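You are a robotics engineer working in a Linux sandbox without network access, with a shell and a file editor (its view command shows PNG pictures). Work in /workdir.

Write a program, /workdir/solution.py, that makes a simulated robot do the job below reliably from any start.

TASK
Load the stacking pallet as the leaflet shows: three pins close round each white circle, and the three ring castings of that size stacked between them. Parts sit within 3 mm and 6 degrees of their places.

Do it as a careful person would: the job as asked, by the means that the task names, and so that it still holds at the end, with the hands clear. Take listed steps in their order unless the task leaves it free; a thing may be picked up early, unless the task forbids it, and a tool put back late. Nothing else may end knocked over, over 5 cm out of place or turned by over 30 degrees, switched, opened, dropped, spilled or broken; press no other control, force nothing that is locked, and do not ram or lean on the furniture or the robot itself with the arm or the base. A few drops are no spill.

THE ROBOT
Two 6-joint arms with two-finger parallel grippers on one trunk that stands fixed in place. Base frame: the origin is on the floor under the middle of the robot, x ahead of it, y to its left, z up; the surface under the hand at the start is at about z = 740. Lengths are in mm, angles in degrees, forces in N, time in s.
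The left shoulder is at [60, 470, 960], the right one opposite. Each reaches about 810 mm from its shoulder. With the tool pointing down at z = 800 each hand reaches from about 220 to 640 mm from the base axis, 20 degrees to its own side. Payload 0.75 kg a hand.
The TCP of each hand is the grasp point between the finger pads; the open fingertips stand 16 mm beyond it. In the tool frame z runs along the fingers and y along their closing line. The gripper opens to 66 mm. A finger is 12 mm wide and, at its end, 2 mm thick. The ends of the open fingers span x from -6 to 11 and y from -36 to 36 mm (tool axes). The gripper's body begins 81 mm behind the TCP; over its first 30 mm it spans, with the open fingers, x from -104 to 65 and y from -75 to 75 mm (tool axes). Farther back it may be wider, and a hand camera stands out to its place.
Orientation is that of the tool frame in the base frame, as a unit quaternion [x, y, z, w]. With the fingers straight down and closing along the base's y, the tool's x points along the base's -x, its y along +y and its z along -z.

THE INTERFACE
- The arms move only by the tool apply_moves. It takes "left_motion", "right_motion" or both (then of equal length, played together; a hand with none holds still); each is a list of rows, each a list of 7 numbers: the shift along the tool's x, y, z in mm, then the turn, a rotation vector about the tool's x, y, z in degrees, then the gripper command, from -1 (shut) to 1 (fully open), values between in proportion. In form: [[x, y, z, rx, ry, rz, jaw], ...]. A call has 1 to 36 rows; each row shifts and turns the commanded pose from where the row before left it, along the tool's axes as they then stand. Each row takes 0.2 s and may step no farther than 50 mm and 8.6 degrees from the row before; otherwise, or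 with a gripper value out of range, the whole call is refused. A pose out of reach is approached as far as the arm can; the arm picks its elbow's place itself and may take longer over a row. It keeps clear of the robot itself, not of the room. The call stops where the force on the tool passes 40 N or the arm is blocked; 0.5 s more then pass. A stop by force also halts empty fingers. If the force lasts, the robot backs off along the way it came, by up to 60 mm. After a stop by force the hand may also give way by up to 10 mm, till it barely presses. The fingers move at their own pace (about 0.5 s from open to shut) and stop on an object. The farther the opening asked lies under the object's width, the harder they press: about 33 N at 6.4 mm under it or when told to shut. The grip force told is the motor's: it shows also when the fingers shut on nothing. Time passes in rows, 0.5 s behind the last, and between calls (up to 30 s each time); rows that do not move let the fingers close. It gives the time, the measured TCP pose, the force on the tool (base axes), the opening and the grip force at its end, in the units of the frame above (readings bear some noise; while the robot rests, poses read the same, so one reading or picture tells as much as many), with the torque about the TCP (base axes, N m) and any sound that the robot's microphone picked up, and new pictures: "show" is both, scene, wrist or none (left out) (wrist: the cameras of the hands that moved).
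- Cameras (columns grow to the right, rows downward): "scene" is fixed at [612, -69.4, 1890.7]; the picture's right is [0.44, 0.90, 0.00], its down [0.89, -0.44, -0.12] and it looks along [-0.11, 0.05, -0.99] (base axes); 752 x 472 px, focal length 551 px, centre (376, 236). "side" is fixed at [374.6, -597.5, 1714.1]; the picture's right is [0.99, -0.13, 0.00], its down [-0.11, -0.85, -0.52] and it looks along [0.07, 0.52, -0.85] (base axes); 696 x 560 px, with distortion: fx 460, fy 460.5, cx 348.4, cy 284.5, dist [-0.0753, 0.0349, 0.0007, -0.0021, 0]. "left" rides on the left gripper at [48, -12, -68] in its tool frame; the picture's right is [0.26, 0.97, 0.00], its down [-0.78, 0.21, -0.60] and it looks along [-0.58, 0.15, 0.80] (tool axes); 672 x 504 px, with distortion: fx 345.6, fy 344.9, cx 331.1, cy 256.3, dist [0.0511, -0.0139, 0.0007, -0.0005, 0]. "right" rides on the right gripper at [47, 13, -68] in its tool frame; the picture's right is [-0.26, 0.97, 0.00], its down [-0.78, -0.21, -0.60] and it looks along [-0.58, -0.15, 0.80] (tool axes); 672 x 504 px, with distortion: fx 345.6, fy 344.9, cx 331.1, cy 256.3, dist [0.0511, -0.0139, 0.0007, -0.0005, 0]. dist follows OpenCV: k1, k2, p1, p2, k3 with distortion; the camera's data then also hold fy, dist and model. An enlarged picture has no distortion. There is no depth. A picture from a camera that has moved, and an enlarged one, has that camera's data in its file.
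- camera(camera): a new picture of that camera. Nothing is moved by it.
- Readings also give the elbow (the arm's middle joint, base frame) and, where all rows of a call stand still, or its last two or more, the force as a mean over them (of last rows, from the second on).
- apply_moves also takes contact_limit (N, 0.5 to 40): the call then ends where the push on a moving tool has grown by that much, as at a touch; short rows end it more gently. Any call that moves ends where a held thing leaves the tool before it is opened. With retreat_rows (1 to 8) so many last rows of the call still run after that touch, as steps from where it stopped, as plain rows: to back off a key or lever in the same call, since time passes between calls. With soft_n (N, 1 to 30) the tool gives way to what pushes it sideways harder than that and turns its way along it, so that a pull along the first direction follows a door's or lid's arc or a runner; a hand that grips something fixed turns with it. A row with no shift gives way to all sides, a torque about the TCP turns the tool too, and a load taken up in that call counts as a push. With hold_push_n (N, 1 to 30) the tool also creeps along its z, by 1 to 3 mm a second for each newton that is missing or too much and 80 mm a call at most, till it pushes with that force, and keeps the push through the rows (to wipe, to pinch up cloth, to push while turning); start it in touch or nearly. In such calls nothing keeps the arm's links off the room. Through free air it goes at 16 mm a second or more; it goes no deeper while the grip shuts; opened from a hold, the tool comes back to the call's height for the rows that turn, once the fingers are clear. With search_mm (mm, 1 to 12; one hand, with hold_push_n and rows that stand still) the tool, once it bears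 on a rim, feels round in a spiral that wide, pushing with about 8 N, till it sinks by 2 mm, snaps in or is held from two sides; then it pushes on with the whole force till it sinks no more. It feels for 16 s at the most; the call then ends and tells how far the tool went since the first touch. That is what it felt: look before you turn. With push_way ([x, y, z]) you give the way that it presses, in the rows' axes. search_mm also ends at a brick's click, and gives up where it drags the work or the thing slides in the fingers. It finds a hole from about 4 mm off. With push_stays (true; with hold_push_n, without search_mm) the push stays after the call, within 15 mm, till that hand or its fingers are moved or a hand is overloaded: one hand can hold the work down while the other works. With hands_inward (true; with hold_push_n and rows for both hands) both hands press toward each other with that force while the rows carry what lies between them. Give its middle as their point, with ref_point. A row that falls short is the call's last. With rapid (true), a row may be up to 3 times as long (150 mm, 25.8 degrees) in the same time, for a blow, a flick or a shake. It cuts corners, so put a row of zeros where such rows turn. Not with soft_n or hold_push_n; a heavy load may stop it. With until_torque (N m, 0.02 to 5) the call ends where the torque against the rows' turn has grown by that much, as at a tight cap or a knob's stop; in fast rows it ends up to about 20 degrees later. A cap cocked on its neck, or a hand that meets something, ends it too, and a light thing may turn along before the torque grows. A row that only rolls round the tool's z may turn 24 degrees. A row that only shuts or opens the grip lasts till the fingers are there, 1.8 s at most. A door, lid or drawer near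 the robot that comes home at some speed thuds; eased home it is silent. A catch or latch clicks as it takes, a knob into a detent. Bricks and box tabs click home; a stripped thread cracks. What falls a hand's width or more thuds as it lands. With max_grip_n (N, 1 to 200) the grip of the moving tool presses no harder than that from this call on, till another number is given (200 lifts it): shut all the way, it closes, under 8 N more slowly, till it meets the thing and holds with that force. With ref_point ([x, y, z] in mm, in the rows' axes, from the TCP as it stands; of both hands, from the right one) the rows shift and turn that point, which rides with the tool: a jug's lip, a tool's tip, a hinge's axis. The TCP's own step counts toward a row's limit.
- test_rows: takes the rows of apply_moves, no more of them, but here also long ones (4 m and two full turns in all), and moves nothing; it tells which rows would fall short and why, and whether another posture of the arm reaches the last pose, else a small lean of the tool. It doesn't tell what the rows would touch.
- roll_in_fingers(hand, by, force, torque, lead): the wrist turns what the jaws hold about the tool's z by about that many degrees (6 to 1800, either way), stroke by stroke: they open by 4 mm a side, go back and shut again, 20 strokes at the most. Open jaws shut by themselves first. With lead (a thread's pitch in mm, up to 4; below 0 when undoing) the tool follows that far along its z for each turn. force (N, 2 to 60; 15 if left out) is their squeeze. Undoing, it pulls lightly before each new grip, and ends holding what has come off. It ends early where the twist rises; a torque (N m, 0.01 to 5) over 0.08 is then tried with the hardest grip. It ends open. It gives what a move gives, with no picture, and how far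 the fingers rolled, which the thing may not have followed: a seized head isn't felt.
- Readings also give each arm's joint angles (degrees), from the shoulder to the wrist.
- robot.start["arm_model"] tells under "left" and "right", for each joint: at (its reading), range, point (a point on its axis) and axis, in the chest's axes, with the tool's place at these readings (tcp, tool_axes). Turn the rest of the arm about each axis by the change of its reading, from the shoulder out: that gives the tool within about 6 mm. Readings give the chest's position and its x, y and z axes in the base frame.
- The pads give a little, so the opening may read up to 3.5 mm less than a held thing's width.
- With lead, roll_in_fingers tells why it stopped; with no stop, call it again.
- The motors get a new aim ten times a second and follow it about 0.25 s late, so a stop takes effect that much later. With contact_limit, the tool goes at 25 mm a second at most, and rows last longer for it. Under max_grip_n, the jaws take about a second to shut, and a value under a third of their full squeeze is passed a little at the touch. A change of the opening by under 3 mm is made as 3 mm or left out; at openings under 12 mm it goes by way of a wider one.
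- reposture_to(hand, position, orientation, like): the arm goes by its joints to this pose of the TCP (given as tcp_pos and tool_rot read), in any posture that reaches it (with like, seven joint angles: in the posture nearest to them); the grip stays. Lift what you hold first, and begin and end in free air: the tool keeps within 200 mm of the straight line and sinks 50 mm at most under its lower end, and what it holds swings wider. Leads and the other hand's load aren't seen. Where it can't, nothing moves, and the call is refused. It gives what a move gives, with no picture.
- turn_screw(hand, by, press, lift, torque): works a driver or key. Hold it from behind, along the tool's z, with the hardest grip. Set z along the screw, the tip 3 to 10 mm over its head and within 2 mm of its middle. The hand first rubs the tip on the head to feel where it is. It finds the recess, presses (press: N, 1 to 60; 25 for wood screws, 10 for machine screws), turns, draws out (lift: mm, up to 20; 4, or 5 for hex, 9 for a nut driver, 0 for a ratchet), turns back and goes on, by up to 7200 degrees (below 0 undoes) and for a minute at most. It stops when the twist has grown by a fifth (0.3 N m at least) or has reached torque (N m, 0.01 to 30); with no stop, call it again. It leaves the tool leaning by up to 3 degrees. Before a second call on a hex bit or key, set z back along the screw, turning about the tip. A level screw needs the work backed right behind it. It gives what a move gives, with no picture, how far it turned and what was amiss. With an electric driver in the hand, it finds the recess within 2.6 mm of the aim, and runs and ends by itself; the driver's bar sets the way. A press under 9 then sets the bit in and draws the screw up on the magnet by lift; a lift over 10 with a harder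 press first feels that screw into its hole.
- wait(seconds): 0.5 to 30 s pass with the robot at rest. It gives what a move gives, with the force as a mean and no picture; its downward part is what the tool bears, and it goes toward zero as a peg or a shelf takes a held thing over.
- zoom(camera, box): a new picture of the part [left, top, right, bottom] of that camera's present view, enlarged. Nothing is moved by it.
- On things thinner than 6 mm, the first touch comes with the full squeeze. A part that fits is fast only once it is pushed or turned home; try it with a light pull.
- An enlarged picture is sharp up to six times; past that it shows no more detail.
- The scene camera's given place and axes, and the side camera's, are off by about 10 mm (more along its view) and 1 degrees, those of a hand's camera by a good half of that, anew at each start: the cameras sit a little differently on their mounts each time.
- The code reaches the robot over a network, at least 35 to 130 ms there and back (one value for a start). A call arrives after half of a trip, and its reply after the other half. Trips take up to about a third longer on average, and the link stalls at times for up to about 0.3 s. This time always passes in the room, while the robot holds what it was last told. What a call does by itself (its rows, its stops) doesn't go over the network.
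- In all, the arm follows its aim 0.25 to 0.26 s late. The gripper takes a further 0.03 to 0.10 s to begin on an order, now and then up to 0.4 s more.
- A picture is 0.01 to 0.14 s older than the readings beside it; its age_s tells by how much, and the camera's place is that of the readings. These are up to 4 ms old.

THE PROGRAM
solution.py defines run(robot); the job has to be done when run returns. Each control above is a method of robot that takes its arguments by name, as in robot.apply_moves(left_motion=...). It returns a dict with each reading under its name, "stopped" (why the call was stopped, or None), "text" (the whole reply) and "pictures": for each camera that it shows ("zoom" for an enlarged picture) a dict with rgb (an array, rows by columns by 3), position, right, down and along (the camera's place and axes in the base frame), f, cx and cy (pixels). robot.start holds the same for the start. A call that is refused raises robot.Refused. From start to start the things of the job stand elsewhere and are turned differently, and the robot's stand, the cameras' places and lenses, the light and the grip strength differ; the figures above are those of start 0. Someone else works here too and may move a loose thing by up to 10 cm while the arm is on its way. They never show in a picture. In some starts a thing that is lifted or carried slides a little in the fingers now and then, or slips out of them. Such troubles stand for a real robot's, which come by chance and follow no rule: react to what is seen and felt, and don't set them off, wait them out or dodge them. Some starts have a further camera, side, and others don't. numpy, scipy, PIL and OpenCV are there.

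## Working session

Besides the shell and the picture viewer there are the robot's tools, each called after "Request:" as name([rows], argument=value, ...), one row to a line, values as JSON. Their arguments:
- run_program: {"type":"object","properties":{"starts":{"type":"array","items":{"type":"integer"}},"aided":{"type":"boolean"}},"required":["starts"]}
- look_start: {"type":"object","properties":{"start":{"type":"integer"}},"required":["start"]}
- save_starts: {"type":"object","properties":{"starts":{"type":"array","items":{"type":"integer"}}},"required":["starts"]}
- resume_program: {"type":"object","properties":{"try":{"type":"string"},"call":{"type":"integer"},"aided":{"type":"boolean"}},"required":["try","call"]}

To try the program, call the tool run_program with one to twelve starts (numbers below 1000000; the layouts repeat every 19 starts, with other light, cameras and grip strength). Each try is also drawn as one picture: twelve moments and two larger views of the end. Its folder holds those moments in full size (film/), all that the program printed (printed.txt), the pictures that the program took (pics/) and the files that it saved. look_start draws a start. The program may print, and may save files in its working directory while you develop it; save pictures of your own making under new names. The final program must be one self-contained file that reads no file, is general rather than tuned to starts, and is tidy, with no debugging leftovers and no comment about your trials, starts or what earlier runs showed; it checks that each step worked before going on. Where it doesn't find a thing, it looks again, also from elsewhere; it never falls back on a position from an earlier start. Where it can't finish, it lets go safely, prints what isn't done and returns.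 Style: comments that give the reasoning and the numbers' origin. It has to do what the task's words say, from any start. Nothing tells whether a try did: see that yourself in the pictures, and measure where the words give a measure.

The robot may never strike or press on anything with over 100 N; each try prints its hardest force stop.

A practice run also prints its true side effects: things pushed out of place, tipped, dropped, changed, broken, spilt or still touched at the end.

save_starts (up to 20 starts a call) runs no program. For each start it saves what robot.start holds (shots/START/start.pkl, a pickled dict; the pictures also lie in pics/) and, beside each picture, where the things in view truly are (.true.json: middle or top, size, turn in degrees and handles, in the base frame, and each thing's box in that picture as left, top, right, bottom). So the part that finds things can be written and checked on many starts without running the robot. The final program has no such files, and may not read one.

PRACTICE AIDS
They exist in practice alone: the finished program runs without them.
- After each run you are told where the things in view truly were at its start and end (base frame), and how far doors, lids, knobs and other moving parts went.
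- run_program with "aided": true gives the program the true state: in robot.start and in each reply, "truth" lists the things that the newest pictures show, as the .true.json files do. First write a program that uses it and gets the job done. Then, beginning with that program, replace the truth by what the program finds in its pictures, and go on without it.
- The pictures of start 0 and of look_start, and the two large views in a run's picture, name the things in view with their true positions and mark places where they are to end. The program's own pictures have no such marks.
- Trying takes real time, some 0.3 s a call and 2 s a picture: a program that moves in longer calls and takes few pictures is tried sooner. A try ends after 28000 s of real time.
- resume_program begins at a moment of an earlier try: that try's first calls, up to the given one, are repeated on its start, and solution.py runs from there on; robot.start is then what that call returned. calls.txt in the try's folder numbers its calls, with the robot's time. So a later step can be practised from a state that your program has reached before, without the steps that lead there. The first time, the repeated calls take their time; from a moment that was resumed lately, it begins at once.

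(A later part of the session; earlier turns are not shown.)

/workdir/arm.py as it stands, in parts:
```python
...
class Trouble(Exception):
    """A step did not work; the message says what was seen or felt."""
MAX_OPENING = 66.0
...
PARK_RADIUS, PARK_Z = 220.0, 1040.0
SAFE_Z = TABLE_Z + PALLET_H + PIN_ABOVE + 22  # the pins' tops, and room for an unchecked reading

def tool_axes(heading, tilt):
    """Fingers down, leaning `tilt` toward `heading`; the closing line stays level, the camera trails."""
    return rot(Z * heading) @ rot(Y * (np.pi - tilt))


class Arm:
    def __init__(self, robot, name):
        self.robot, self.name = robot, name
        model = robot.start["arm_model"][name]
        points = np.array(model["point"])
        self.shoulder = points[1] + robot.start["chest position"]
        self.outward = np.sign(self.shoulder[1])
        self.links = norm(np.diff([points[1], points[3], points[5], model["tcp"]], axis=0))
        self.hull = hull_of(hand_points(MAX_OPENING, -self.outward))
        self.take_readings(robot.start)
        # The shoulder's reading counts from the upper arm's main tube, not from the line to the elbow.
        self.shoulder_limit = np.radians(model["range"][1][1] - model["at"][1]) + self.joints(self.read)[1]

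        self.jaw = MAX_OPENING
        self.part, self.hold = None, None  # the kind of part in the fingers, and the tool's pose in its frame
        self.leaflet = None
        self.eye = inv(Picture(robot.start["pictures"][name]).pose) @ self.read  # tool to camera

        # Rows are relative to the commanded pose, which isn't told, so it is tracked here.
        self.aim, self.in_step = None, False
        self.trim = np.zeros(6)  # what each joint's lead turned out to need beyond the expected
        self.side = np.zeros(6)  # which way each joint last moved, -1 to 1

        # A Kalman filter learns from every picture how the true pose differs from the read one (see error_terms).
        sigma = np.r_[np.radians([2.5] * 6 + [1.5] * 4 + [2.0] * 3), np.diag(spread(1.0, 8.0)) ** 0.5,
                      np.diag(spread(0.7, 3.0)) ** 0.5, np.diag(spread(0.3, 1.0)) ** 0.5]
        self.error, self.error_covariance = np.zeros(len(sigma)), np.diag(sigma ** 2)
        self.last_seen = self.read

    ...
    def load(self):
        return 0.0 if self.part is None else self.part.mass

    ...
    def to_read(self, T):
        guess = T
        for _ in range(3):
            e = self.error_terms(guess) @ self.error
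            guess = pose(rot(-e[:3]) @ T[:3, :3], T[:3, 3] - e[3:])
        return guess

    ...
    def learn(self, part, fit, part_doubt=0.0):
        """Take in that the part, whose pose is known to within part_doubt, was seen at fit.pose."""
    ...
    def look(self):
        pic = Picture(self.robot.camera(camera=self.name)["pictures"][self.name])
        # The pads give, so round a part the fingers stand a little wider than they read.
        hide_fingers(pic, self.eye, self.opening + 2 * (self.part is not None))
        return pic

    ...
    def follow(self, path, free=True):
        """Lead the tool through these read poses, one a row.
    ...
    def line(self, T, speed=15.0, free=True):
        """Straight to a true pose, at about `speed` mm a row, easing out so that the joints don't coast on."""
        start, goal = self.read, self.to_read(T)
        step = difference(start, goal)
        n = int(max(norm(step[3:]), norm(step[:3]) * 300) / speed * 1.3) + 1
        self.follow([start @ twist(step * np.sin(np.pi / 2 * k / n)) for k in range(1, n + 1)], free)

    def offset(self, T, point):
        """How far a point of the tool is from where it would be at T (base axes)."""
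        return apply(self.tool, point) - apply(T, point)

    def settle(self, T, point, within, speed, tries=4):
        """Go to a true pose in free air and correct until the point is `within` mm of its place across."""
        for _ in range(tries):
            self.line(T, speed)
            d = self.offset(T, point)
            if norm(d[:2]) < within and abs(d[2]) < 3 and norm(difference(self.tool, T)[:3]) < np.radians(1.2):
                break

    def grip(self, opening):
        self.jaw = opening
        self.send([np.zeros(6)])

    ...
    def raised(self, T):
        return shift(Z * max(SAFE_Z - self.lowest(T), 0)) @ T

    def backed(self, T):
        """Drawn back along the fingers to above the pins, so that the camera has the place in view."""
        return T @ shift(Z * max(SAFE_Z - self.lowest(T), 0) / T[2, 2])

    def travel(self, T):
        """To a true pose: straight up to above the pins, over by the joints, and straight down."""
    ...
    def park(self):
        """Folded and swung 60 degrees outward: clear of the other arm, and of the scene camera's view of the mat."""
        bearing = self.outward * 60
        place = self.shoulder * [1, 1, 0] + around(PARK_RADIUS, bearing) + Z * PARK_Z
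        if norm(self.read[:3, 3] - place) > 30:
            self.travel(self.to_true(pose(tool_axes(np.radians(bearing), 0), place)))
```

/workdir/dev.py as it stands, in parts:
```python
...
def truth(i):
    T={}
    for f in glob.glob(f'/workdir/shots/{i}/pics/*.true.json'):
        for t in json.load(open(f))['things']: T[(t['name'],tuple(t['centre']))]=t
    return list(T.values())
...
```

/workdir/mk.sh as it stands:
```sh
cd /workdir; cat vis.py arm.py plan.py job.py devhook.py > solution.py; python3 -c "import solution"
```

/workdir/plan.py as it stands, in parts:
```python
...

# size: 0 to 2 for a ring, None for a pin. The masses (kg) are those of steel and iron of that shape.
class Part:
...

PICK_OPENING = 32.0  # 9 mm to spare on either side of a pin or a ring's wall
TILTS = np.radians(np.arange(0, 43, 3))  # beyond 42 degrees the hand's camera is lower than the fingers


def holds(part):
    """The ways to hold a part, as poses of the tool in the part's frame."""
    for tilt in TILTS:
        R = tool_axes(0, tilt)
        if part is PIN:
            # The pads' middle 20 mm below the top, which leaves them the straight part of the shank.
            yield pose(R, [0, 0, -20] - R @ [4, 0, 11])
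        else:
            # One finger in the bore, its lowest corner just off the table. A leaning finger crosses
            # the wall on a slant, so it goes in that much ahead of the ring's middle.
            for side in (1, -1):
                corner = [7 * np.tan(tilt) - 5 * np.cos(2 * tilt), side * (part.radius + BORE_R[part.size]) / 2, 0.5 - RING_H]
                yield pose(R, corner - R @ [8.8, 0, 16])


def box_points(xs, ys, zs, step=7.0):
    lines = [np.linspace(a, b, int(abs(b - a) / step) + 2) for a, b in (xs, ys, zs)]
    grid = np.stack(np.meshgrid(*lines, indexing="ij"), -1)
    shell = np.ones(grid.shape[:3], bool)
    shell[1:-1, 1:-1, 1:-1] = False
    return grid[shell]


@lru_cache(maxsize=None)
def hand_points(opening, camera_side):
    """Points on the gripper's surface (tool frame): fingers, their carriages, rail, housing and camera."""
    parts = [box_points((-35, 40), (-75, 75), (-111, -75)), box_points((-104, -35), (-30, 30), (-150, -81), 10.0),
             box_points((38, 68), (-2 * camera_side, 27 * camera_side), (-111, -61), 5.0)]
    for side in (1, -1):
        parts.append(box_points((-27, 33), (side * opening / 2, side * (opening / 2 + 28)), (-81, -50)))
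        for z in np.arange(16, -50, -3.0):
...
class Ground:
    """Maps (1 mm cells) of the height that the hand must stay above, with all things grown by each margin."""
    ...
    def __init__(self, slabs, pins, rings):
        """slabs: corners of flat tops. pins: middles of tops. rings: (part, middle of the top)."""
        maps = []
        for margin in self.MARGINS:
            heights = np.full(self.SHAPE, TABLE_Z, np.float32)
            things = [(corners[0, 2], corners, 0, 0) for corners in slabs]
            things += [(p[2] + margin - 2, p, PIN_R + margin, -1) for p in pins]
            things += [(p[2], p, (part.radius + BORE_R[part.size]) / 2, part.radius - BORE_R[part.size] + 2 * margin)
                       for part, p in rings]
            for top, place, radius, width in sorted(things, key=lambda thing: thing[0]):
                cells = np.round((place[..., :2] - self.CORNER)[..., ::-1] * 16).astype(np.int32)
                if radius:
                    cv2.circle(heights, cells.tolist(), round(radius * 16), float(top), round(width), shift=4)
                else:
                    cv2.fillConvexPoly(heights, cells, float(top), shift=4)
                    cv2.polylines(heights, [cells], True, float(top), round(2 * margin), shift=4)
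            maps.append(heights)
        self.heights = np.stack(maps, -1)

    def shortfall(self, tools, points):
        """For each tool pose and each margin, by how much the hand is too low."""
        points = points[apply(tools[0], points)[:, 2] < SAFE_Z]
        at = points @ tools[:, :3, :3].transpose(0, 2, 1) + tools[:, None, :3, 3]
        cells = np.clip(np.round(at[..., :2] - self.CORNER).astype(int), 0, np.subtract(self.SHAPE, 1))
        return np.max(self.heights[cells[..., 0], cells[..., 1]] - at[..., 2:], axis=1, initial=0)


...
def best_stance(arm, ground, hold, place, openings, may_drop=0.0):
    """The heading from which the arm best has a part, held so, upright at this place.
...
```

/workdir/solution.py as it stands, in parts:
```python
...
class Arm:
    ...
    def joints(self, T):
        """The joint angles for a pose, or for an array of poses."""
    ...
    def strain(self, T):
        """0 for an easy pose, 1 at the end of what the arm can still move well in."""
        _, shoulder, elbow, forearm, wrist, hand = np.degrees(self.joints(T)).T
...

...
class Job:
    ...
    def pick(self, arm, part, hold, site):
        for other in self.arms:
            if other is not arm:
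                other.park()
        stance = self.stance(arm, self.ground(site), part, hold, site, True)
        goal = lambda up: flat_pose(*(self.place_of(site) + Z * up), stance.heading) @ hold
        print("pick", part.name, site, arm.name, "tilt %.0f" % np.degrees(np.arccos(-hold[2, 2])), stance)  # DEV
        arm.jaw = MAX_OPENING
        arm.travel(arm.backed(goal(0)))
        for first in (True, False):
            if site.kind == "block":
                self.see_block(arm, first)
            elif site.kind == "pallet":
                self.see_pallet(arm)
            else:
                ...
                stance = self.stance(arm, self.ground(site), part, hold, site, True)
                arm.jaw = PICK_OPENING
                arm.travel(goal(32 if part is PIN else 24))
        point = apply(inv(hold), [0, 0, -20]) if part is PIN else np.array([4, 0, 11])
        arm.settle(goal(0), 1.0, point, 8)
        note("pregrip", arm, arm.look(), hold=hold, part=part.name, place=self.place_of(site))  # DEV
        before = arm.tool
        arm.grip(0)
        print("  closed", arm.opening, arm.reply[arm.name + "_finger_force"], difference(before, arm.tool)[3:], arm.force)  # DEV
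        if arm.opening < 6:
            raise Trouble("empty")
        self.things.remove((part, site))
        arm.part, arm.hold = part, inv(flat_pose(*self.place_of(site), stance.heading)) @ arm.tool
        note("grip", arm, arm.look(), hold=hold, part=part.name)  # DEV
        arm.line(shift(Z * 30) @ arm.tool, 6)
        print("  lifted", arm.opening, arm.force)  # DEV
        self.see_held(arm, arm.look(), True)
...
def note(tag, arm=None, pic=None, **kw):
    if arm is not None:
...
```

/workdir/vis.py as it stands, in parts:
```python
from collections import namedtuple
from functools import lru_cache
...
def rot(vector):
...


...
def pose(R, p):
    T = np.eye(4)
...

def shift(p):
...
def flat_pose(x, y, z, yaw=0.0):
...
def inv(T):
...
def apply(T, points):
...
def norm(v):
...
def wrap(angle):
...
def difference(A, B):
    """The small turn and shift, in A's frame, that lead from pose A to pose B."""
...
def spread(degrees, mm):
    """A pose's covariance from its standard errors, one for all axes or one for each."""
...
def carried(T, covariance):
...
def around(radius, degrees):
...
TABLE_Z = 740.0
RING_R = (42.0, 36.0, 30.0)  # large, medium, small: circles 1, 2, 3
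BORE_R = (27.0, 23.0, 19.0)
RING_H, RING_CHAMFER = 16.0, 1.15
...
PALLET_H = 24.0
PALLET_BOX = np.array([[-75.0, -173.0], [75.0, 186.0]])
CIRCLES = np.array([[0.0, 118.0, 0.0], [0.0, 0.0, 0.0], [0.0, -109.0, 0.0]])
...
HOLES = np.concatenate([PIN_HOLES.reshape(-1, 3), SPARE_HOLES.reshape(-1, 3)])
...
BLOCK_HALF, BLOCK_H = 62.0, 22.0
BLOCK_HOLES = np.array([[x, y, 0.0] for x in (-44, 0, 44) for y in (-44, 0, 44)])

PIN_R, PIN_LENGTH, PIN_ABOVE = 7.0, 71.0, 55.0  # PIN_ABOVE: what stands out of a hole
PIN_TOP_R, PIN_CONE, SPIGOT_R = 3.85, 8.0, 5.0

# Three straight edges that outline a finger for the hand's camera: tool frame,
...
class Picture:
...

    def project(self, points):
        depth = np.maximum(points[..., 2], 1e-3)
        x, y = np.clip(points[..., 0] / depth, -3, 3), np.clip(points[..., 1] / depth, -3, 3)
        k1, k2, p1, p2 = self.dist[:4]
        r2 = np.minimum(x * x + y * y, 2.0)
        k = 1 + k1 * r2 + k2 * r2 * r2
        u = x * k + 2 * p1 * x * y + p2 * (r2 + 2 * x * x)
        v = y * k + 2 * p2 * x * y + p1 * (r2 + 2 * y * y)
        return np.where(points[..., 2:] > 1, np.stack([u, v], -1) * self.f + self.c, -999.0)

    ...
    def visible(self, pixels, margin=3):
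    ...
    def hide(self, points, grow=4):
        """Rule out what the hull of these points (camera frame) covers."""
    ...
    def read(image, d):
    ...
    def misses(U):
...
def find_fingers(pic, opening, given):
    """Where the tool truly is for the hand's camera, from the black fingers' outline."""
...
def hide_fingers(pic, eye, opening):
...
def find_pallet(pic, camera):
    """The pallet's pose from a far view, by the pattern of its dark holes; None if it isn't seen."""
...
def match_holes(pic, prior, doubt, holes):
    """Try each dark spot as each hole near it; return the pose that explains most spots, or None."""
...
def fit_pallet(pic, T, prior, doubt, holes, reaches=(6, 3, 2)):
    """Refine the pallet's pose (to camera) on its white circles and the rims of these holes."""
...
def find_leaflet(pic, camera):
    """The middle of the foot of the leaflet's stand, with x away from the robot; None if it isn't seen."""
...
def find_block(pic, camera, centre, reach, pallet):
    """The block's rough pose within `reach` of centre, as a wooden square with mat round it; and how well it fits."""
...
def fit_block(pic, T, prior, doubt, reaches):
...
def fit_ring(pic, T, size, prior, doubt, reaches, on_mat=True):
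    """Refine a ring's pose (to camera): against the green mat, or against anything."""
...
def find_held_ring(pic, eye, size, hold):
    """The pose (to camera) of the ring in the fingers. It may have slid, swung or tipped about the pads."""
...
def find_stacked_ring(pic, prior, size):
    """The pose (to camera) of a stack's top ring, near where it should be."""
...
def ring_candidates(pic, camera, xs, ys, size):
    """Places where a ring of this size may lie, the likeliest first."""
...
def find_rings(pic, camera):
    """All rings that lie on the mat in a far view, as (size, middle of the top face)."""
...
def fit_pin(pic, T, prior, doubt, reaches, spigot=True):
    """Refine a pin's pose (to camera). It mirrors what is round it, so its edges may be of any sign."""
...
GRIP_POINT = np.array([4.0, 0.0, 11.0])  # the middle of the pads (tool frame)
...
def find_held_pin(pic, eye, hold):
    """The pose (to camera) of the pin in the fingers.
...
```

```bash
cd /workdir && cat > job.py <<'E'


# ----------------------------------------------------------------------------
# The bench: what stands where, kept up to date from pictures.
# ----------------------------------------------------------------------------

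# A place where a part stands or is to stand. kind and at: "block" or "pallet" and the
# hole's number, "stack" and (circle, level), or "mat" and (x, y).
Site = namedtuple("Site", "kind at")

# The leaflet's order: the pins round circles 1, 2 and 3, then the large, medium and small rings.
STEPS = [(PIN, Site("pallet", hole)) for hole in range(9)]
STEPS += [(ring, Site("stack", (ring.size, level))) for ring in RINGS for level in range(3)]


def corners_of(box):
    (x0, y0), (x1, y1) = box
    return np.array([[x0, y0, 0], [x1, y0, 0], [x1, y1, 0], [x0, y1, 0]], float)


def yaw_of(T):
    return np.arctan2(T[1, 0], T[0, 0])


class Bench:
    def __init__(self, robot, arms):
        self.robot, self.arms = robot, arms
        self.pallet = self.block = None
        self.mounts = {}  # the fixed cameras' poses in the pallet's frame
        self.things = [(PIN, Site("block", hole)) for hole in range(9)]  # (part, site) of all that isn't in a hand

    def place_of(self, site):
        """The middle of the top of a part at this site."""
        if site.kind == "block":
            return apply(self.block, BLOCK_HOLES[site.at] + Z * PIN_ABOVE)
        if site.kind == "pallet":
            return apply(self.pallet, HOLES[site.at] + Z * PIN_ABOVE)
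        if site.kind == "stack":
            return apply(self.pallet, CIRCLES[site.at[0]] + Z * RING_H * (site.at[1] + 1))
        return np.array([*site.at, TABLE_Z + RING_H])

    def ground(self, without=None):
        things = [(part, self.place_of(site)) for part, site in self.things if site != without]
        clamps = [apply(self.pallet, corners_of([[60, y - 16], [106, y + 16]]) + Z * 14) for y in (-143, 154)]
        robot_plate = corners_of([[0, -800], [185, 800]]) + Z * (TABLE_Z + 80)
        slabs = [apply(self.pallet, corners_of(PALLET_BOX)), apply(self.block, corners_of(BLOCK_BOX)), robot_plate, *clamps]
        return Ground(slabs, [p for part, p in things if part is PIN], [thing for thing in things if thing[0] is not PIN])

    def set_block(self, T):
        """The block looks the same every quarter turn; its holes keep their numbers by the nearest of these."""
        yaw = yaw_of(T)
        if self.block is not None:
            yaw = yaw_of(self.block) + wrap(4 * (yaw - yaw_of(self.block))) / 4
        self.block = flat_pose(*T[:2, 3], TABLE_Z + BLOCK_H, yaw)

    # -- From afar

    def zoom(self, name, pic, camera, point, half):
        """An enlarged picture that shows `half` mm round a point."""
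        p = apply(inv(camera), point)
        uv, w = pic.project(p), half * pic.f[0] / p[2]
        box = np.r_[np.maximum(uv - w, 0), np.minimum(uv + w, pic.size)].astype(int).tolist()
        return Picture(self.robot.zoom(camera=name, box=box)["pictures"]["zoom"])

    def fixed_camera(self, name, pic):
        """A fixed camera's true pose, from the pallet's holes and circles in an enlarged picture."""
        if name not in self.mounts and self.pallet is not None and pic.visible(pic.project(apply(inv(pic.pose), self.pallet[:3, 3]))):
            near = self.zoom(name, pic, pic.pose, self.pallet[:3, 3], 210)
            prior = inv(near.pose) @ self.pallet
            T = match_holes(near, prior, spread(2, 20), HOLES)
            if T is not None:
                fit = fit_pallet(near, T, prior, carried(inv(prior), spread(1.5, 25)), HOLES)
                print("  camera", name, fit.hits, round(fit.share, 2))  # DEV
                if fit.hits > 100:
                    self.mounts[name] = inv(fit.pose)
        return self.pallet @ self.mounts[name] if name in self.mounts else pic.pose

    def far_views(self):
        """Pictures of the table, each with its camera's pose; the later ones are for what the first one misses."""
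        for arm in self.arms:
            arm.park()
        for name in ("scene", "side"):
            if name in self.robot.start["pictures"]:
                pic = Picture(self.robot.camera(camera=name)["pictures"][name])
                note("far", None, pic, camera=self.fixed_camera(name, pic), P=self.pallet)  # DEV
                yield pic, self.fixed_camera(name, pic)
        for arm in self.arms:
            for bearing in -arm.outward * np.array([0, 25, 50]):
                place = arm.shoulder * [1, 1, 0] + around(420, bearing) + Z * (TABLE_Z + 300)
                arm.travel(pose(tool_axes(np.radians(bearing), 0.6), place))
                yield arm.look(), arm.camera
            arm.park()

    def locate_pallet(self):
        for pic, camera in self.far_views():
            self.pallet = find_pallet(pic, camera)
            if self.pallet is not None:
                return
        raise Trouble("the pallet is not to be seen")

    def survey(self):
        """Find the loose things anew, looking on until all are accounted for."""
        fixed = [(part, site) for part, site in self.things if site.kind != "mat"]
        stacked = [part.size for part, site in fixed if site.kind == "stack"]
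        rings, block_seen = [], False
        for pic, camera in self.far_views():
            if self.arms[0].leaflet is None:
                self.arms[0].leaflet = self.arms[1].leaflet = find_leaflet(pic, camera)
            if not block_seen:
                block, score = find_block(pic, camera, [450, 0], 450, self.pallet)
                block_seen = score > 0.6
                if block_seen:
                    self.set_block(block)
            rings += [(size, p) for size, p in find_rings(pic, camera) if all(norm(p - q) > 50 for _, q in rings)]
            print("  survey", round(score, 2), [(size, *p[:2].round().tolist()) for size, p in rings])  # DEV
            if block_seen and np.bincount(stacked + [size for size, _ in rings], minlength=3).min() >= 3:
                break
        if self.block is None:
            raise Trouble("the block with the pins is not to be seen")
        self.things = fixed + [(RINGS[size], Site("mat", tuple(p[:2]))) for size, p in rings]

    # -- By the hands' cameras

    def calibrate(self, arm, anchor):
        """Find the hand's camera by the fingers, and the arm's errors by the pallet.

        anchor: first move the pallet, known to some 20 mm from afar, to where this arm finds it.
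        """
        for circle, up, tilt in ((1 - arm.outward, 150, 0.3), (1, 200, 0.45), (1 - arm.outward, 110, 0.5)):
            centre = CIRCLES[int(circle)]
            place = apply(self.pallet, centre)
            heading = np.arctan2(*(place - arm.shoulder)[1::-1])
            arm.travel(pose(tool_axes(heading, tilt), place + Z * up - rot(Z * heading) @ X * 60))
            pic = Picture(self.robot.camera(camera=arm.name)["pictures"][arm.name])
            fingers = find_fingers(pic, arm.opening, arm.eye)
            if fingers.share < 0.6:
                continue
            arm.eye = fingers.pose
            hide_fingers(pic, arm.eye, arm.opening)
            prior, doubt = inv(arm.camera) @ self.pallet, spread(3, 25)
            T = match_holes(pic, prior, doubt, HOLES)
            fit = None if T is None else fit_pallet(pic, T, prior, doubt, HOLES)
            print("first", arm.name, round(fingers.share, 2), fit and (fit.hits, round(fit.share, 2)))  # DEV
            note("first", arm, pic, P=self.pallet)  # DEV
            if fit is not None and fit.share > 0.6 and fit.hits > 120:
                if anchor:
                    self.pallet = shift((apply(arm.camera @ fit.pose, centre) - place) * [1, 1, 0]) @ self.pallet
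                arm.doubt(self.pallet)
                arm.learn(self.pallet, fit)
                return
        raise Trouble("the %s hand's camera does not find its fingers and the pallet" % arm.name)

    def hide_things(self, arm, pic, but=None):
        """Rule out what the parts cover in the hand's picture, save the one at this site."""
        view = inv(arm.camera)
        for part, site in self.things:
            if site != but:
                pic.hide(apply(view @ shift(self.place_of(site)), part.hull * [1.15, 1.15, 0.8 if part is PIN else 1]))
        if arm.part is not None:
            pic.hide(apply(arm.eye @ inv(arm.hold), arm.part.hull * 1.1))
        return pic

    def see_held(self, arm, pic):
        """Measure how the part sits in the fingers."""
        fit = find_held_pin(pic, arm.eye, arm.hold) if arm.part is PIN else find_held_ring(pic, arm.eye, arm.part.size, arm.hold)
        d = difference(arm.eye @ inv(arm.hold), fit.pose)  # DEV
        print("  held", fit.hits, round(fit.share, 2), np.degrees(d[:2]), d[3:])  # DEV
        note("held", arm, pic, hold=arm.hold, part=arm.part.name)  # DEV
        if fit.share > 0.6:
            arm.hold = inv(fit.pose) @ arm.eye
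        return fit.share > 0.6

    def see_pallet(self, arm, pic):
        """Correct the arm's pose by the pallet."""
        pic = self.hide_things(arm, pic.copy())
        holes = HOLES[[k for k in range(len(HOLES)) if (PIN, Site("pallet", k)) not in self.things]]
        prior, doubt = inv(arm.camera) @ self.pallet, 4 * arm.doubt(self.pallet)
        T = match_holes(pic, prior, doubt, holes)
        fit = fit_pallet(pic, prior if T is None else T, prior, doubt, holes)
        seen = fit.share > 0.55 and fit.hits > 25
        before = arm.tool  # DEV
        if seen:
            arm.learn(self.pallet, fit)
        d = difference(before, arm.tool)  # DEV
        print("  pallet", T is not None, fit.hits, round(fit.share, 2), np.degrees(d[:3]), d[3:])  # DEV
        note("pallet", arm, pic, P=self.pallet, hold=arm.hold, part=arm.part and arm.part.name)  # DEV
        return seen

    def see_block(self, arm, pic, search):
        self.hide_things(arm, pic)
        top = corners_of(PALLET_BOX)
        pic.hide(apply(inv(arm.camera) @ self.pallet, np.vstack([top, top - Z * PALLET_H])), 8)
        loose = spread(np.array([0.05, 0.05, 3 if search else 0.5]), np.array([8, 8, 0.2]) if search else np.array([1, 1, 0.2]))
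        guess = find_block(pic, arm.camera, self.block[:3, 3], 40, self.pallet)[0] if search else self.block
        prior = inv(arm.camera) @ guess
        fit = fit_block(pic, prior, prior, 4 * arm.doubt(guess) + loose, (20, 10, 5, 2.5))
        note("block", arm, pic, B=guess)  # DEV
        if fit.share < 0.7 or fit.hits < 20:
            print("  block", fit.hits, round(fit.share, 2))  # DEV
            raise Trouble("the block is not where it was")
        arm.learn(guess, fit, loose)
        old = self.block  # DEV
        self.set_block(arm.camera @ fit.pose)
        d = difference(old, self.block)  # DEV
        print("  block", fit.hits, round(fit.share, 2), np.degrees(d[2:3]), d[3:5])  # DEV

    def see_ring(self, arm, pic, part, site, search):
        """Find a ring on the mat again, with `search` up to 150 mm from its site; returns its new site."""
        self.hide_things(arm, pic, site)
        place = shift(self.place_of(site))
        loose = spread(0.05, np.array([6, 6, 0.2]) if search else np.array([1, 1, 0.2]))
        doubt = 4 * arm.doubt(place) + loose
        guesses = [place]
        if search:
            guesses = ring_candidates(pic, arm.camera, *(np.arange(c - 190, c + 190, 2.0) for c in site.at), part.size) + guesses
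        for guess in sorted(guesses, key=lambda guess: norm((guess - place)[:3, 3]) + 15 * (guess is place)):
            prior = inv(arm.camera) @ guess
            fit = fit_ring(pic, prior, part.size, prior, doubt, (16, 8, 4, 2.5))
            if fit.share > 0.6 and fit.hits > 30:
                arm.learn(guess, fit, loose)
                seen = Site("mat", tuple((arm.camera @ fit.pose)[:2, 3]))
                d = difference(place, arm.camera @ fit.pose)  # DEV
                print("  ring", fit.hits, round(fit.share, 2), np.degrees(d[:2]), d[3:])  # DEV
                note("ring", arm, pic, size=part.size, place=self.place_of(seen))  # DEV
                self.things[self.things.index((part, site))] = (part, seen)
                return seen
            print("  no ring", fit.hits, round(fit.share, 2))  # DEV
        note("noring", arm, pic, size=part.size, place=self.place_of(site))  # DEV
        raise Trouble("the %s is not where it was" % part.name)

    def see_source(self, arm, part, site, search):
        """Find the part that is to be picked up; returns its site."""
        pic = arm.look()
        if site.kind == "mat":
            return self.see_ring(arm, pic, part, site, search)
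        if site.kind == "block":
            self.see_block(arm, pic, search)
        elif not self.see_pallet(arm, pic) and search:
            raise Trouble("the %s hand's camera does not find the pallet" % arm.name)
        return site

    def see_placed(self, arm, part, site):
        """Whether the part is seen at its site on the pallet, within 3 mm and 5 degrees."""
        pic = arm.look()
        self.see_pallet(arm, pic)
        prior = inv(arm.camera) @ shift(self.place_of(site))
        if part is PIN:
            fit = fit_pin(self.hide_things(arm, pic, site), prior, prior, spread(np.array([1, 1, 0.1]), np.array([1, 1, 3])), (8, 5, 2.5), False)
        else:
            fit = find_stacked_ring(pic, prior, part.size)
        d = difference(prior, fit.pose)
        print("  placed", fit.hits, round(fit.share, 2), np.degrees(d[:2]), d[3:])  # DEV
        note("placed", arm, pic, part=part.name, place=self.place_of(site))  # DEV
        return fit.share > 0.4 and norm(d[3:]) < 3 and norm(d[:2]) < np.radians(5)


# ----------------------------------------------------------------------------
# The job
# ----------------------------------------------------------------------------

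Move = namedtuple("Move", "cost arm hold source target")

RELAY_COST = 2.0  # of setting a part down on the way for the other hand or another hold, in a stance's terms


class Job:
    def __init__(self, robot):
        self.arms = [Arm(robot, "left"), Arm(robot, "right")]
        self.bench = Bench(robot, self.arms)

    # -- Planning

    def stance(self, arm, ground, part, hold, site, picking):
        openings = (part.width, PICK_OPENING if picking else part.width + RELEASE_GAP)
        may_drop = 20.0 if site.kind == "stack" and not picking else 0.0
        return best_stance(arm, ground, hold, self.bench.place_of(site), openings, may_drop)

    def costs(self, part, site, picking):
        """The cost of a stance at this site, for each arm and each hold."""
        ground = self.bench.ground(site)
        return np.array([[self.stance(arm, ground, part, hold, site, picking).cost for hold in part.holds] for arm in self.arms])

    def sources(self, part):
        """Where a part of this kind may be taken from; what is already on its way goes first."""
        sites = [site for thing, site in self.bench.things if thing is part and (thing, site) not in STEPS]
        underway = [site for site in sites if site.kind != "block"]
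        if underway:
            return underway
        # The pins nearest to an arm first: that clears the way for the hand's camera.
        return list({site for arm in self.arms for site in sorted(sites, key=lambda s: norm(self.bench.place_of(s) - arm.shoulder))[:2]})

    def rests(self, part):
        """Where a part can wait: a pin in a spare hole, a ring on free mat in front of the pallet."""
        if part is PIN:
            return [Site("pallet", k) for k in range(9, len(HOLES)) if (PIN, Site("pallet", k)) not in self.bench.things]
        ground = self.bench.ground()
        spots = apply(self.bench.pallet, [[x, y, 0] for x in (-140, -190) for y in (-70, 0, 70, 140)])[:, :2]
        return [Site("mat", tuple(spot)) for spot in spots if ground.is_free(spot, part.radius + 10)]

    def next_move(self, part, target):
        """The easiest move toward having such a part at the target: straight there, or to a rest on the way."""
        lean = np.array([1.5 * (1 + hold[2, 2]) for hold in part.holds])
        taking = {site: self.costs(part, site, True) for site in self.sources(part)}
        if not taking:
            raise Trouble("no %s is to be seen" % part.name)

        def best(taking, site, putting):
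            moves = []
            for source, cost in taking.items():
                arm, hold = np.unravel_index((cost + putting + lean).argmin(), cost.shape)
                moves.append(Move((cost + putting + lean).min(), self.arms[arm], part.holds[hold], source, site))
            return min(moves, key=lambda move: move.cost)

        placing = self.costs(part, target, False)
        move = best(taking, target, placing)
        whole = move.cost
        print("plan", part.name, target, "direct %.1f" % whole, end=" ")  # DEV
        for rest in self.rests(part) if whole > RELAY_COST + 1 else []:
            there = self.costs(part, rest, True)
            first, second = best(taking, rest, there), best({rest: there}, target, placing)
            if first.cost + second.cost + RELAY_COST < whole:
                move, whole = first, first.cost + second.cost + RELAY_COST
        print("whole %.1f" % whole, move.arm.name, "tilt %.0f" % np.degrees(np.arccos(-move.hold[2, 2])), move.source.kind, np.array(move.source.at), "->", move.target.kind, np.array(move.target.at))  # DEV
        if np.isinf(whole):
            raise Trouble("no hand has room and reach to bring a %s to its place" % part.name)
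        return move

    def upright(self, arm, part, hold, site, picking):
        """The part's pose at the site, turned to the arm's best heading; and how far above it the hand must stop."""
        stance = self.stance(arm, self.bench.ground(site), part, hold, site, picking)
        if np.isinf(stance.cost):
            raise Trouble("the %s hand has no room or reach for the %s" % (arm.name, part.name))
        return flat_pose(*self.bench.place_of(site), stance.heading), stance.drop

    # -- Handling

    def pick(self, arm, part, hold, site):
        """Take the part up; False if it has been moved so far that the plan is to be made anew."""
        bench = self.bench
        for other in self.arms:
            if other is not arm:
                other.park()
        arm.jaw = MAX_OPENING
        place = self.upright(arm, part, hold, site, True)[0]
        arm.travel(arm.backed(place @ hold))
        site = bench.see_source(arm, part, site, True)
        if norm(bench.place_of(site) - place[:3, 3]) > 30:
            return False

        # Look again from just above: the arm's errors change over the last hand's width.
        arm.jaw = PICK_OPENING
        place = self.upright(arm, part, hold, site, True)[0]
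        arm.travel(shift(Z * (34 if part is PIN else 26)) @ place @ hold)
        site = bench.see_source(arm, part, site, False)
        place = pose(place[:3, :3], bench.place_of(site))
        if part is PIN:
            arm.settle(place @ hold, GRIP_POINT, 1.0, 8)
        else:
            # The arm's height is unsure by 3 mm, so the fingertips go down until they rest lightly on the mat.
            arm.settle(shift(Z * 7) @ place @ hold, GRIP_POINT, 1.5, 8, 2)
            arm.line(shift(-Z * 3) @ place @ hold, 4, free=False)
        print("  grip at", place[:3, :3].T @ arm.offset(place @ hold, GRIP_POINT))  # DEV
        arm.grip(0)
        if abs(arm.opening - part.width) > 4.5:
            print("  opening", arm.opening)  # DEV
            arm.grip(PICK_OPENING)
            raise Trouble("the fingers did not close on the %s" % part.name)
        bench.things.remove((part, site))
        arm.part, arm.hold = part, inv(place) @ arm.tool
        # Closing has drawn hand and part together along the closing line.
        arm.hold[1, 3] += apply(hold, GRIP_POINT)[1] - apply(arm.hold, GRIP_POINT)[1]
        o = arm.opening  # DEV
        arm.line(shift(Z * 30) @ arm.tool, 6)
        print("  lifted", o, arm.opening, arm.reply[arm.name + "_finger_force"])  # DEV
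        bench.see_held(arm, arm.look())
        return True

    def sight(self, arm):
        """Measure the held part and the pallet in one picture; True if the pallet was found."""
        pic = arm.look()
        self.bench.see_held(arm, pic)
        return self.bench.see_pallet(arm, pic)

    def bottom(self, arm, place):
        """Where the middle of the held part's underside is, from where it would be at this place."""
        return arm.offset(place @ arm.hold, apply(inv(arm.hold), -Z * arm.part.height))

    def hover(self, arm, place, up):
        arm.settle(shift(Z * up) @ place @ arm.hold, apply(inv(arm.hold), -Z * arm.part.height), 1.2, 4, 3)

    def insert_pin(self, arm, place):
        """Feel the spigot into the hole below and push the pin home; True if it went in.

        The hole takes the spigot from about 1.2 mm off and the joints' friction makes the hand wander as much.
        So the spigot is set down lightly (8 mm of the soft arm's command are about 3 N) and slid over the hole.
        """
        mouth = shift(Z * SPIGOT_LENGTH) @ place

        def at(across, up):
            return shift([*across, up]) @ mouth @ arm.hold

        across = np.zeros(2)
        self.hover(arm, mouth, 5)
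        arm.line(at(across, -8), 3, free=False)
        for step in range(10):
            now = self.bottom(arm, mouth)
            print("  feel", place[:3, :3].T @ now)  # DEV
            if now[2] < -2.5:
                arm.line(at(now[:2], -SPIGOT_LENGTH - 5), 4, free=False)
                now = self.bottom(arm, mouth)
                print("  push", place[:3, :3].T @ now)  # DEV
                if now[2] < -10:
                    return True
                across = now[:2]
            # Aim at the middle first, then on a widening spiral round it.
            start, across = across, np.clip(across + 0.8 * (around(0.3 * step, 137.5 * step) - now)[:2], -8, 8)
            arm.follow([arm.to_read(at(start + (across - start) * share, -8)) for share in np.linspace(0, 1, 4)], free=False)
        return False

    def stack_ring(self, arm, place, drop):
        """Lower the ring between the pins, whose cones guide it from 4 mm off; True if it went down."""
        mouth = pose(place[:3, :3], [*place[:2, 3], PINS_TOP_Z + RING_H])
        self.hover(arm, mouth, 6)
        print("  over", place[:3, :3].T @ self.bottom(arm, mouth))  # DEV
        arm.line(shift(-Z * 12) @ mouth @ arm.hold, 3, free=False)
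        print("  cones", place[:3, :3].T @ self.bottom(arm, mouth))  # DEV
        if self.bottom(arm, mouth)[2] > -4:
            return False
        for beyond in (4, 10):
            arm.line(shift(Z * (drop - beyond * (drop < 1 or beyond > 4))) @ place @ arm.hold, 4, free=False)
            print("  down", place[:3, :3].T @ self.bottom(arm, place), round(drop, 1))  # DEV
            if self.bottom(arm, place)[2] < drop + 4:
                return True
        return False

    def release(self, arm, site):
        part, arm.part = arm.part, None
        arm.grip(part.width + RELEASE_GAP)
        self.bench.things.append((part, site))
        arm.line(arm.raised(arm.tool), 10)

    def put(self, arm, site):
        part = arm.part
        place, drop = self.upright(arm, part, arm.hold, site, False)
        if site.kind == "mat":
            arm.travel(shift(Z * 15) @ place @ arm.hold)
            for _ in range(2):
                arm.line(shift(-Z * 8) @ place @ arm.hold, 4, free=False)
            print("  mat", self.bottom(arm, place))  # DEV
            self.release(arm, site)
            return
        arm.travel(arm.backed(place @ arm.hold))
        seen = self.sight(arm)
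        for _ in range(4):
            place, drop = self.upright(arm, part, arm.hold, site, False)
            up = SPIGOT_LENGTH + 12 if part is PIN else PINS_TOP_Z + RING_H + 12 - place[2, 3]
            arm.travel(shift(Z * up) @ place @ arm.hold)
            if not (self.sight(arm) or seen):
                raise Trouble("the %s hand's camera does not find the pallet" % arm.name)
            if self.insert_pin(arm, place) if part is PIN else self.stack_ring(arm, place, drop):
                self.release(arm, site)
                if not self.bench.see_placed(arm, part, site):
                    print("NOT SEEN IN PLACE")  # DEV
                return
            print("RETRY")  # DEV
            arm.line(shift(Z * up) @ place @ arm.hold, 6)
            self.sight(arm)
        raise Trouble("the %s does not go into its place" % part.name)

    def unload(self, arm):
        """Set down what the hand holds, at the easiest rest."""
        ground = self.bench.ground()
        rests = sorted(self.rests(arm.part), key=lambda site: self.stance(arm, ground, arm.part, arm.hold, site, False).cost)
        self.put(arm, rests[0])

    def recover(self):
        for arm in self.arms:
            if arm.part is not None:
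                self.unload(arm)
        self.bench.survey()

    def fill(self, part, target):
        for _ in range(10):
            try:
                move = self.next_move(part, target)
                if self.pick(move.arm, part, move.hold, move.source):
                    self.put(move.arm, move.target)
                if (part, target) in self.bench.things:
                    return
            except Trouble as trouble:
                print("TROUBLE", trouble)
                self.recover()
        raise Trouble("no %s came to its place" % part.name)

    def work(self):
        self.bench.locate_pallet()
        for arm in self.arms:
            self.bench.calibrate(arm, arm is self.arms[0])
            arm.park()
        self.bench.survey()
        for part, target in STEPS:
            self.fill(part, target)


def run(robot):
    job = Job(robot)
    try:
        job.work()
    except Trouble as trouble:
        print("NOT DONE", trouble)
    for arm in job.arms:
        arm.park()
    print("END", sum(step in job.bench.things for step in STEPS))  # DEV
E
python3 - <<'E'
s=open('/workdir/plan.py').read()
a=s.index("# size: 0 to 2"); b=s.index("def box_points")
s=s[:a]+'''PICK_OPENING = 32.0  # 9 mm to spare on either side of a pin or a ring's wall
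RELEASE_GAP = 8.0  # the fingers open by this much to let go; there is little room between the pins
TILTS = np.radians(np.arange(0, 43, 3))  # beyond 42 degrees the hand's camera is lower than the fingers


class Part:
    """A pin (size None) or a ring (size 0 to 2). holds: poses of the tool in the part's frame."""

    def __init__(self, name, size, radius, height):
        self.name, self.size, self.radius, self.height = name, size, radius, height
        bore = 0.0 if size is None else BORE_R[size]
        self.mass = 7.2e-6 * np.pi * (radius ** 2 - bore ** 2) * height  # kg, of iron
        self.width = radius - bore if bore else 2 * radius  # between the fingers
        rim = around(radius, np.arange(16) * 22.5)
        self.hull = np.vstack([rim, rim - Z * height])
        self.holds = []
        for tilt in TILTS:
            R = tool_axes(0, tilt)
            if size is None:
                # The pads' middle 20 mm below the top, which leaves them the straight part of the shank.
                self.holds.append(pose(R, [0, 0, -20] - R @ GRIP_POINT))
            else:
                # One finger in the bore, its lowest corner level with the underside. A leaning finger
                # crosses the wall on a slant, so it goes in that much ahead of the ring's middle.
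                for side in (1, -1):
                    corner = [8 * np.tan(tilt) - 5 * np.cos(2 * tilt), side * (radius + bore) / 2, 0.5 - height]
                    self.holds.append(pose(R, corner - R @ [8.8, 0, 16]))


PIN = Part("pin", None, PIN_R, PIN_LENGTH)
RINGS = [Part(name + " ring", size, RING_R[size], RING_H) for size, name in enumerate(("large", "medium", "small"))]


'''+s[b:]
s=s.replace('''    def shortfall(self''','''    def is_free(self, xy, radius):
        cells = np.round(xy + np.vstack([around(r, np.arange(0, 360, 10)) for r in np.arange(radius, 0, -8)])[:, :2] - self.CORNER).astype(int)
        return self.heights[cells[:, 0], cells[:, 1], -1].max() <= TABLE_Z

    def shortfall(self''')
s=s.replace("(p[2] + margin - 2, p, PIN_R","(p[2] + margin - 2, p, PIN_R").replace("part.radius - BORE_R[part.size] + 2 * margin","part.width + 2 * margin")
open('/workdir/plan.py','w').write(s)
s=open('/workdir/vis.py').read()
s=s.replace("BLOCK_HOLES = ","BLOCK_BOX = np.outer([-1, 1], [BLOCK_HALF] * 2)\nBLOCK_HOLES = ")
s=s.replace("PIN_TOP_R, PIN_CONE, SPIGOT_R = 3.85, 8.0, 5.0\n","PIN_TOP_R, PIN_CONE, SPIGOT_R, SPIGOT_LENGTH = 3.85, 8.0, 5.0, PIN_LENGTH - PIN_ABOVE\nPINS_TOP_Z = TABLE_Z + PALLET_H + PIN_ABOVE\n")
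s=s.replace('''    def project(self, points):''','''    def copy(self):
        twin = copy.copy(self)
        twin.free = self.free.copy()
        return twin

    def project(self, points):''').replace("from collections import","import copy\nfrom collections import")
open('/workdir/vis.py','w').write(s)
s=open('/workdir/arm.py').read()
s=s.replace("SAFE_Z = TABLE_Z + PALLET_H + PIN_ABOVE + 22  # the pins' tops, and room for an unchecked reading","SAFE_Z = PINS_TOP_Z + 22  # with room for the error of an unchecked reading")
open('/workdir/arm.py','w').write(s)
E
cat > t2.py <<'E'
from dev import *
import solution as S
from solution import *
import sys
class Rb: pass
for i in map(int,sys.argv[1:]):
    r=Rb(); r.start=pickle.load(open(f'shots/{i}/start.pkl','rb'))
    job=Job(r); b=job.bench; pic=Picture(r.start['pictures']['scene']); b.pallet=find_pallet(pic,pic.pose)
    for a in job.arms: a.leaflet=find_leaflet(pic,pic.pose)
    T=truth(i); pins=[t for t in T if 'pin' in t['name']]; c=np.mean([t['centre'] for t in pins],0)
    b.block=flat_pose(c[0],c[1],762,np.radians(pins[0]['yaw']))
    b.things+=[(RINGS[['large','medium','small'].index(t['name'].split()[0])],Site('mat',tuple(t['centre'][:2]))) for t in T if 'ring' in t['name']]
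    b.things+=[(RINGS[s],Site('mat',tuple(p[:2]))) for s,p in find_rings(pic,pic.pose) if all(norm(p-b.place_of(q))>50 for _,q in b.things)]
    print('start',i,b.pallet[:2,3]); t0=time.time()
    for part,target in STEPS:
        try:
          while (part,target) not in b.things:
            m=job.next_move(part,target); b.things.remove((part,m.source))
            d=job.upright(m.arm,part,m.hold,m.target,False)[1]
            if d: print('    drop',round(d,1))
            b.things.append((part,m.target))
        except Trouble as e: print('TROUBLE',e)
    print(time.time()-t0)
E
sh mk.sh; python3 t2.py 1
```

```text
start 1 [548.  -4.]
plan pin Site(kind='pallet', at=0) direct inf whole 3.1 right tilt 30 block 0 -> pallet 12
plan pin Site(kind='pallet', at=0) direct 0.6 whole 0.6 left tilt 39 pallet 12 -> pallet 0
plan pin Site(kind='pallet', at=1) direct inf whole 3.0 right tilt 30 block 1 -> pallet 12
plan pin Site(kind='pallet', at=1) direct 0.5 whole 0.5 left tilt 33 pallet 12 -> pallet 1
plan pin Site(kind='pallet', at=2) direct 2.8 whole 2.8 right tilt 42 block 2 -> pallet 2
plan pin Site(kind='pallet', at=3) direct 3.5 whole 3.5 right tilt 42 block 3 -> pallet 3
plan pin Site(kind='pallet', at=4) direct 1.6 whole 1.6 right tilt 39 block 4 -> pallet 4
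plan pin Site(kind='pallet', at=5) direct 0.4 whole 0.4 right tilt 30 block 5 -> pallet 5
plan pin Site(kind='pallet', at=6) direct 0.5 whole 0.5 right tilt 30 block 6 -> pallet 6
plan pin Site(kind='pallet', at=7) direct 0.2 whole 0.2 right tilt 24 block 7 -> pallet 7
plan pin Site(kind='pallet', at=8) direct 0.1 whole 0.1 right tilt 15 block 8 -> pallet 8
plan large ring Site(kind='stack', at=(0, 0)) direct 0.5 whole 0.5 left tilt 18 mat [580. 385.] -> stack [0 0]
    drop 0.7
plan large ring Site(kind='stack', at=(0, 1)) direct 0.3 whole 0.3 left tilt 24 mat [436. 231.] -> stack [0 1]
plan large ring Site(kind='stack', at=(0, 2)) direct inf whole 2.2 right tilt 0 mat [ 464. -443.] -> mat [358. -74.]
plan large ring Site(kind='stack', at=(0, 2)) direct 0.2 whole 0.2 left tilt 24 mat [358. -74.] -> stack [0 2]
plan medium ring Site(kind='stack', at=(1, 0)) direct 3.9 whole 3.9 right tilt 36 mat [ 650. -405.] -> stack [1 0]
    drop 20.0
plan medium ring Site(kind='stack', at=(1, 1)) direct 2.6 whole 2.6 left tilt 36 mat [546. 243.] -> stack [1 1]
    drop 4.9
plan medium ring Site(kind='stack', at=(1, 2)) direct 6.7 whole 3.8 left tilt 12 mat [329. 381.] -> mat [408.  66.]
plan medium ring Site(kind='stack', at=(1, 2)) direct 1.1 whole 1.1 right tilt 42 mat [408.  66.] -> stack [1 2]
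plan small ring Site(kind='stack', at=(2, 0)) direct 3.8 whole 3.8 right tilt 30 mat [ 668.7 -224.7] -> stack [2 0]
    drop 20.0
plan small ring Site(kind='stack', at=(2, 1)) direct inf whole 4.8 left tilt 42 mat [751. 392.] -> mat [408.  -4.]
plan small ring Site(kind='stack', at=(2, 1)) direct 0.6 whole 0.6 right tilt 24 mat [408.  -4.] -> stack [2 1]
    drop 0.2
plan small ring Site(kind='stack', at=(2, 2)) direct inf whole inf left tilt 0 mat [772.6 302.9] -> stack [2 2]
TROUBLE no hand has room and reach to bring a small ring to its place
60.381309032440186
```

```bash
cd /workdir && cat > t9.py <<'E'
from dev import *
from solution import *
class Rb: pass
out={}
for i in range(19):
    r=Rb(); r.start=pickle.load(open(f'shots/{i}/start.pkl','rb'))
    pic=Picture(r.start['pictures']['scene']); T=[t for t in truth(i) if 'ring' in t['name']]
    F=find_rings(pic,pic.pose); A=[];B=[]
    for s,p in F:
        t=min(T,key=lambda t:norm(p[:2]-t['centre'][:2]))
        if norm(p[:2]-t['centre'][:2])<50: A.append(p[:2]);B.append(t['centre'][:2])
    M=cv2.estimateAffinePartial2D(np.float32(A),np.float32(B),method=cv2.LMEDS)[0]
    R=[(['large','medium','small'].index(t['name'].split()[0]),np.array(t['centre'][:2])) for t in T]
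    for s,p in F:
        q=M@[*p[:2],1]
        if all(norm(q-x)>40 for _,x in R): R.append((s,q))
    P=find_pallet(pic,pic.pose); L=find_leaflet(pic,pic.pose)
    for U in (P,L): U[:2,3]=M@[*U[:2,3],1]
    out[i]=(R,P,L)
    print(i,len(R),P[:2,3].round(),sorted([(round(min(norm(p-[60,470]),norm(p-[60,-470]))),s,*p.round().tolist()) for s,p in R])[-3:])
pickle.dump(out,open('layouts.pkl','wb'))
job=Job(r); a=job.arms[0]; print(a.links, np.degrees(a.shoulder_limit))
for d in (660,680,700,720,740):
    print(d,[ (round(float(a.strain(flat_pose(60+d,470,756)@RINGS[2].holds[k])),2), np.degrees(a.joints(flat_pose(60+d,470,756)@RINGS[2].holds[k]))[1:3].round().tolist()) for k in (20,24,28)])
E
python3 t9.py
```

```text
0 9 [520.  -5.] [(603, 1, 659.0, -397.0), (652, 2, 709.0, 407.0), (674, 2, 705.0, 275.0)]
1 9 [518.  -5.] [(627, 2, 636.0, -223.0), (695, 2, 751.0, 392.0), (701, 2, 740.0, 297.0)]
2 9 [519.  -7.] [(560, 1, 617.0, -410.0), (648, 2, 704.0, 394.0), (684, 2, 722.0, 300.0)]
3 9 [ 521. -107.] [(629, 1, 594.0, 138.0), (700, 2, 693.0, 171.0), (700, 2, 730.0, 266.0)]
4 9 [518.  -8.] [(608, 2, 643.0, -300.0), (612, 1, 671.0, -428.0), (668, 2, 724.0, 399.0)]
5 9 [568.  45.] [(624, 2, 630.0, -216.0), (651, 2, 688.0, 298.0), (717, 2, 777.0, 485.0)]
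6 9 [519.  -5.] [(656, 2, 664.0, -212.0), (678, 2, 730.0, 366.0), (701, 2, 718.0, 230.0)]
7 9 [518. -54.] [(565, 1, 555.0, 198.0), (683, 2, 675.0, 173.0), (701, 2, 749.0, 341.0)]
8 9 [519.  -5.] [(606, 1, 662.0, -398.0), (646, 2, 704.0, 414.0), (668, 2, 676.0, 212.0)]
9 9 [520.  -8.] [(592, 1, 646.0, -385.0), (625, 2, 660.0, 294.0), (656, 2, 714.0, 420.0)]
10 9 [518.  47.] [(614, 2, 588.0, -155.0), (670, 2, 730.0, 465.0), (720, 2, 766.0, 329.0)]
11 9 [519.  -7.] [(638, 1, 693.0, -387.0), (683, 2, 735.0, 369.0), (694, 2, 724.0, 270.0)]
12 9 [520.  -4.] [(606, 2, 624.0, -247.0), (678, 2, 697.0, 238.0), (708, 2, 762.0, 381.0)]
13 9 [519.  -7.] [(625, 2, 645.0, -251.0), (689, 2, 685.0, 180.0), (689, 2, 742.0, 373.0)]
14 9 [521.  -4.] [(609, 2, 630.0, 256.0), (620, 2, 646.0, -267.0), (656, 2, 709.0, 377.0)]
15 9 [521.  -5.] [(615, 2, 649.0, -294.0), (632, 2, 686.0, 382.0), (661, 2, 693.0, 282.0)]
16 9 [520.  -8.] [(594, 2, 615.0, -257.0), (639, 2, 656.0, 241.0), (643, 2, 701.0, 423.0)]
17 9 [520.  -7.] [(665, 2, 674.0, -214.0), (668, 2, 684.0, 231.0), (727, 2, 781.0, 373.0)]
18 9 [518.  -5.] [(625, 2, 638.0, -232.0), (642, 2, 698.0, 397.0), (689, 2, 691.0, 195.0)]
[305.8 300.  199.7] 81.2027317683728
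660 [(0.39, [71.0, 43.0]), (0.72, [69.0, 51.0]), (1.2, [67.0, 57.0])]
680 [(0.9, [77.0, 31.0]), (0.53, [73.0, 41.0]), (1.0, [71.0, 49.0])]
700 [(1.91, [87.0, 11.0]), (1.13, [80.0, 29.0]), (0.81, [76.0, 39.0])]
720 [(2.41, [92.0, 1.0]), (2.52, [93.0, 1.0]), (1.47, [83.0, 25.0])]
740 [(2.4, [92.0, 1.0]), (2.51, [93.0, 1.0]), (2.65, [95.0, 1.0])]
```

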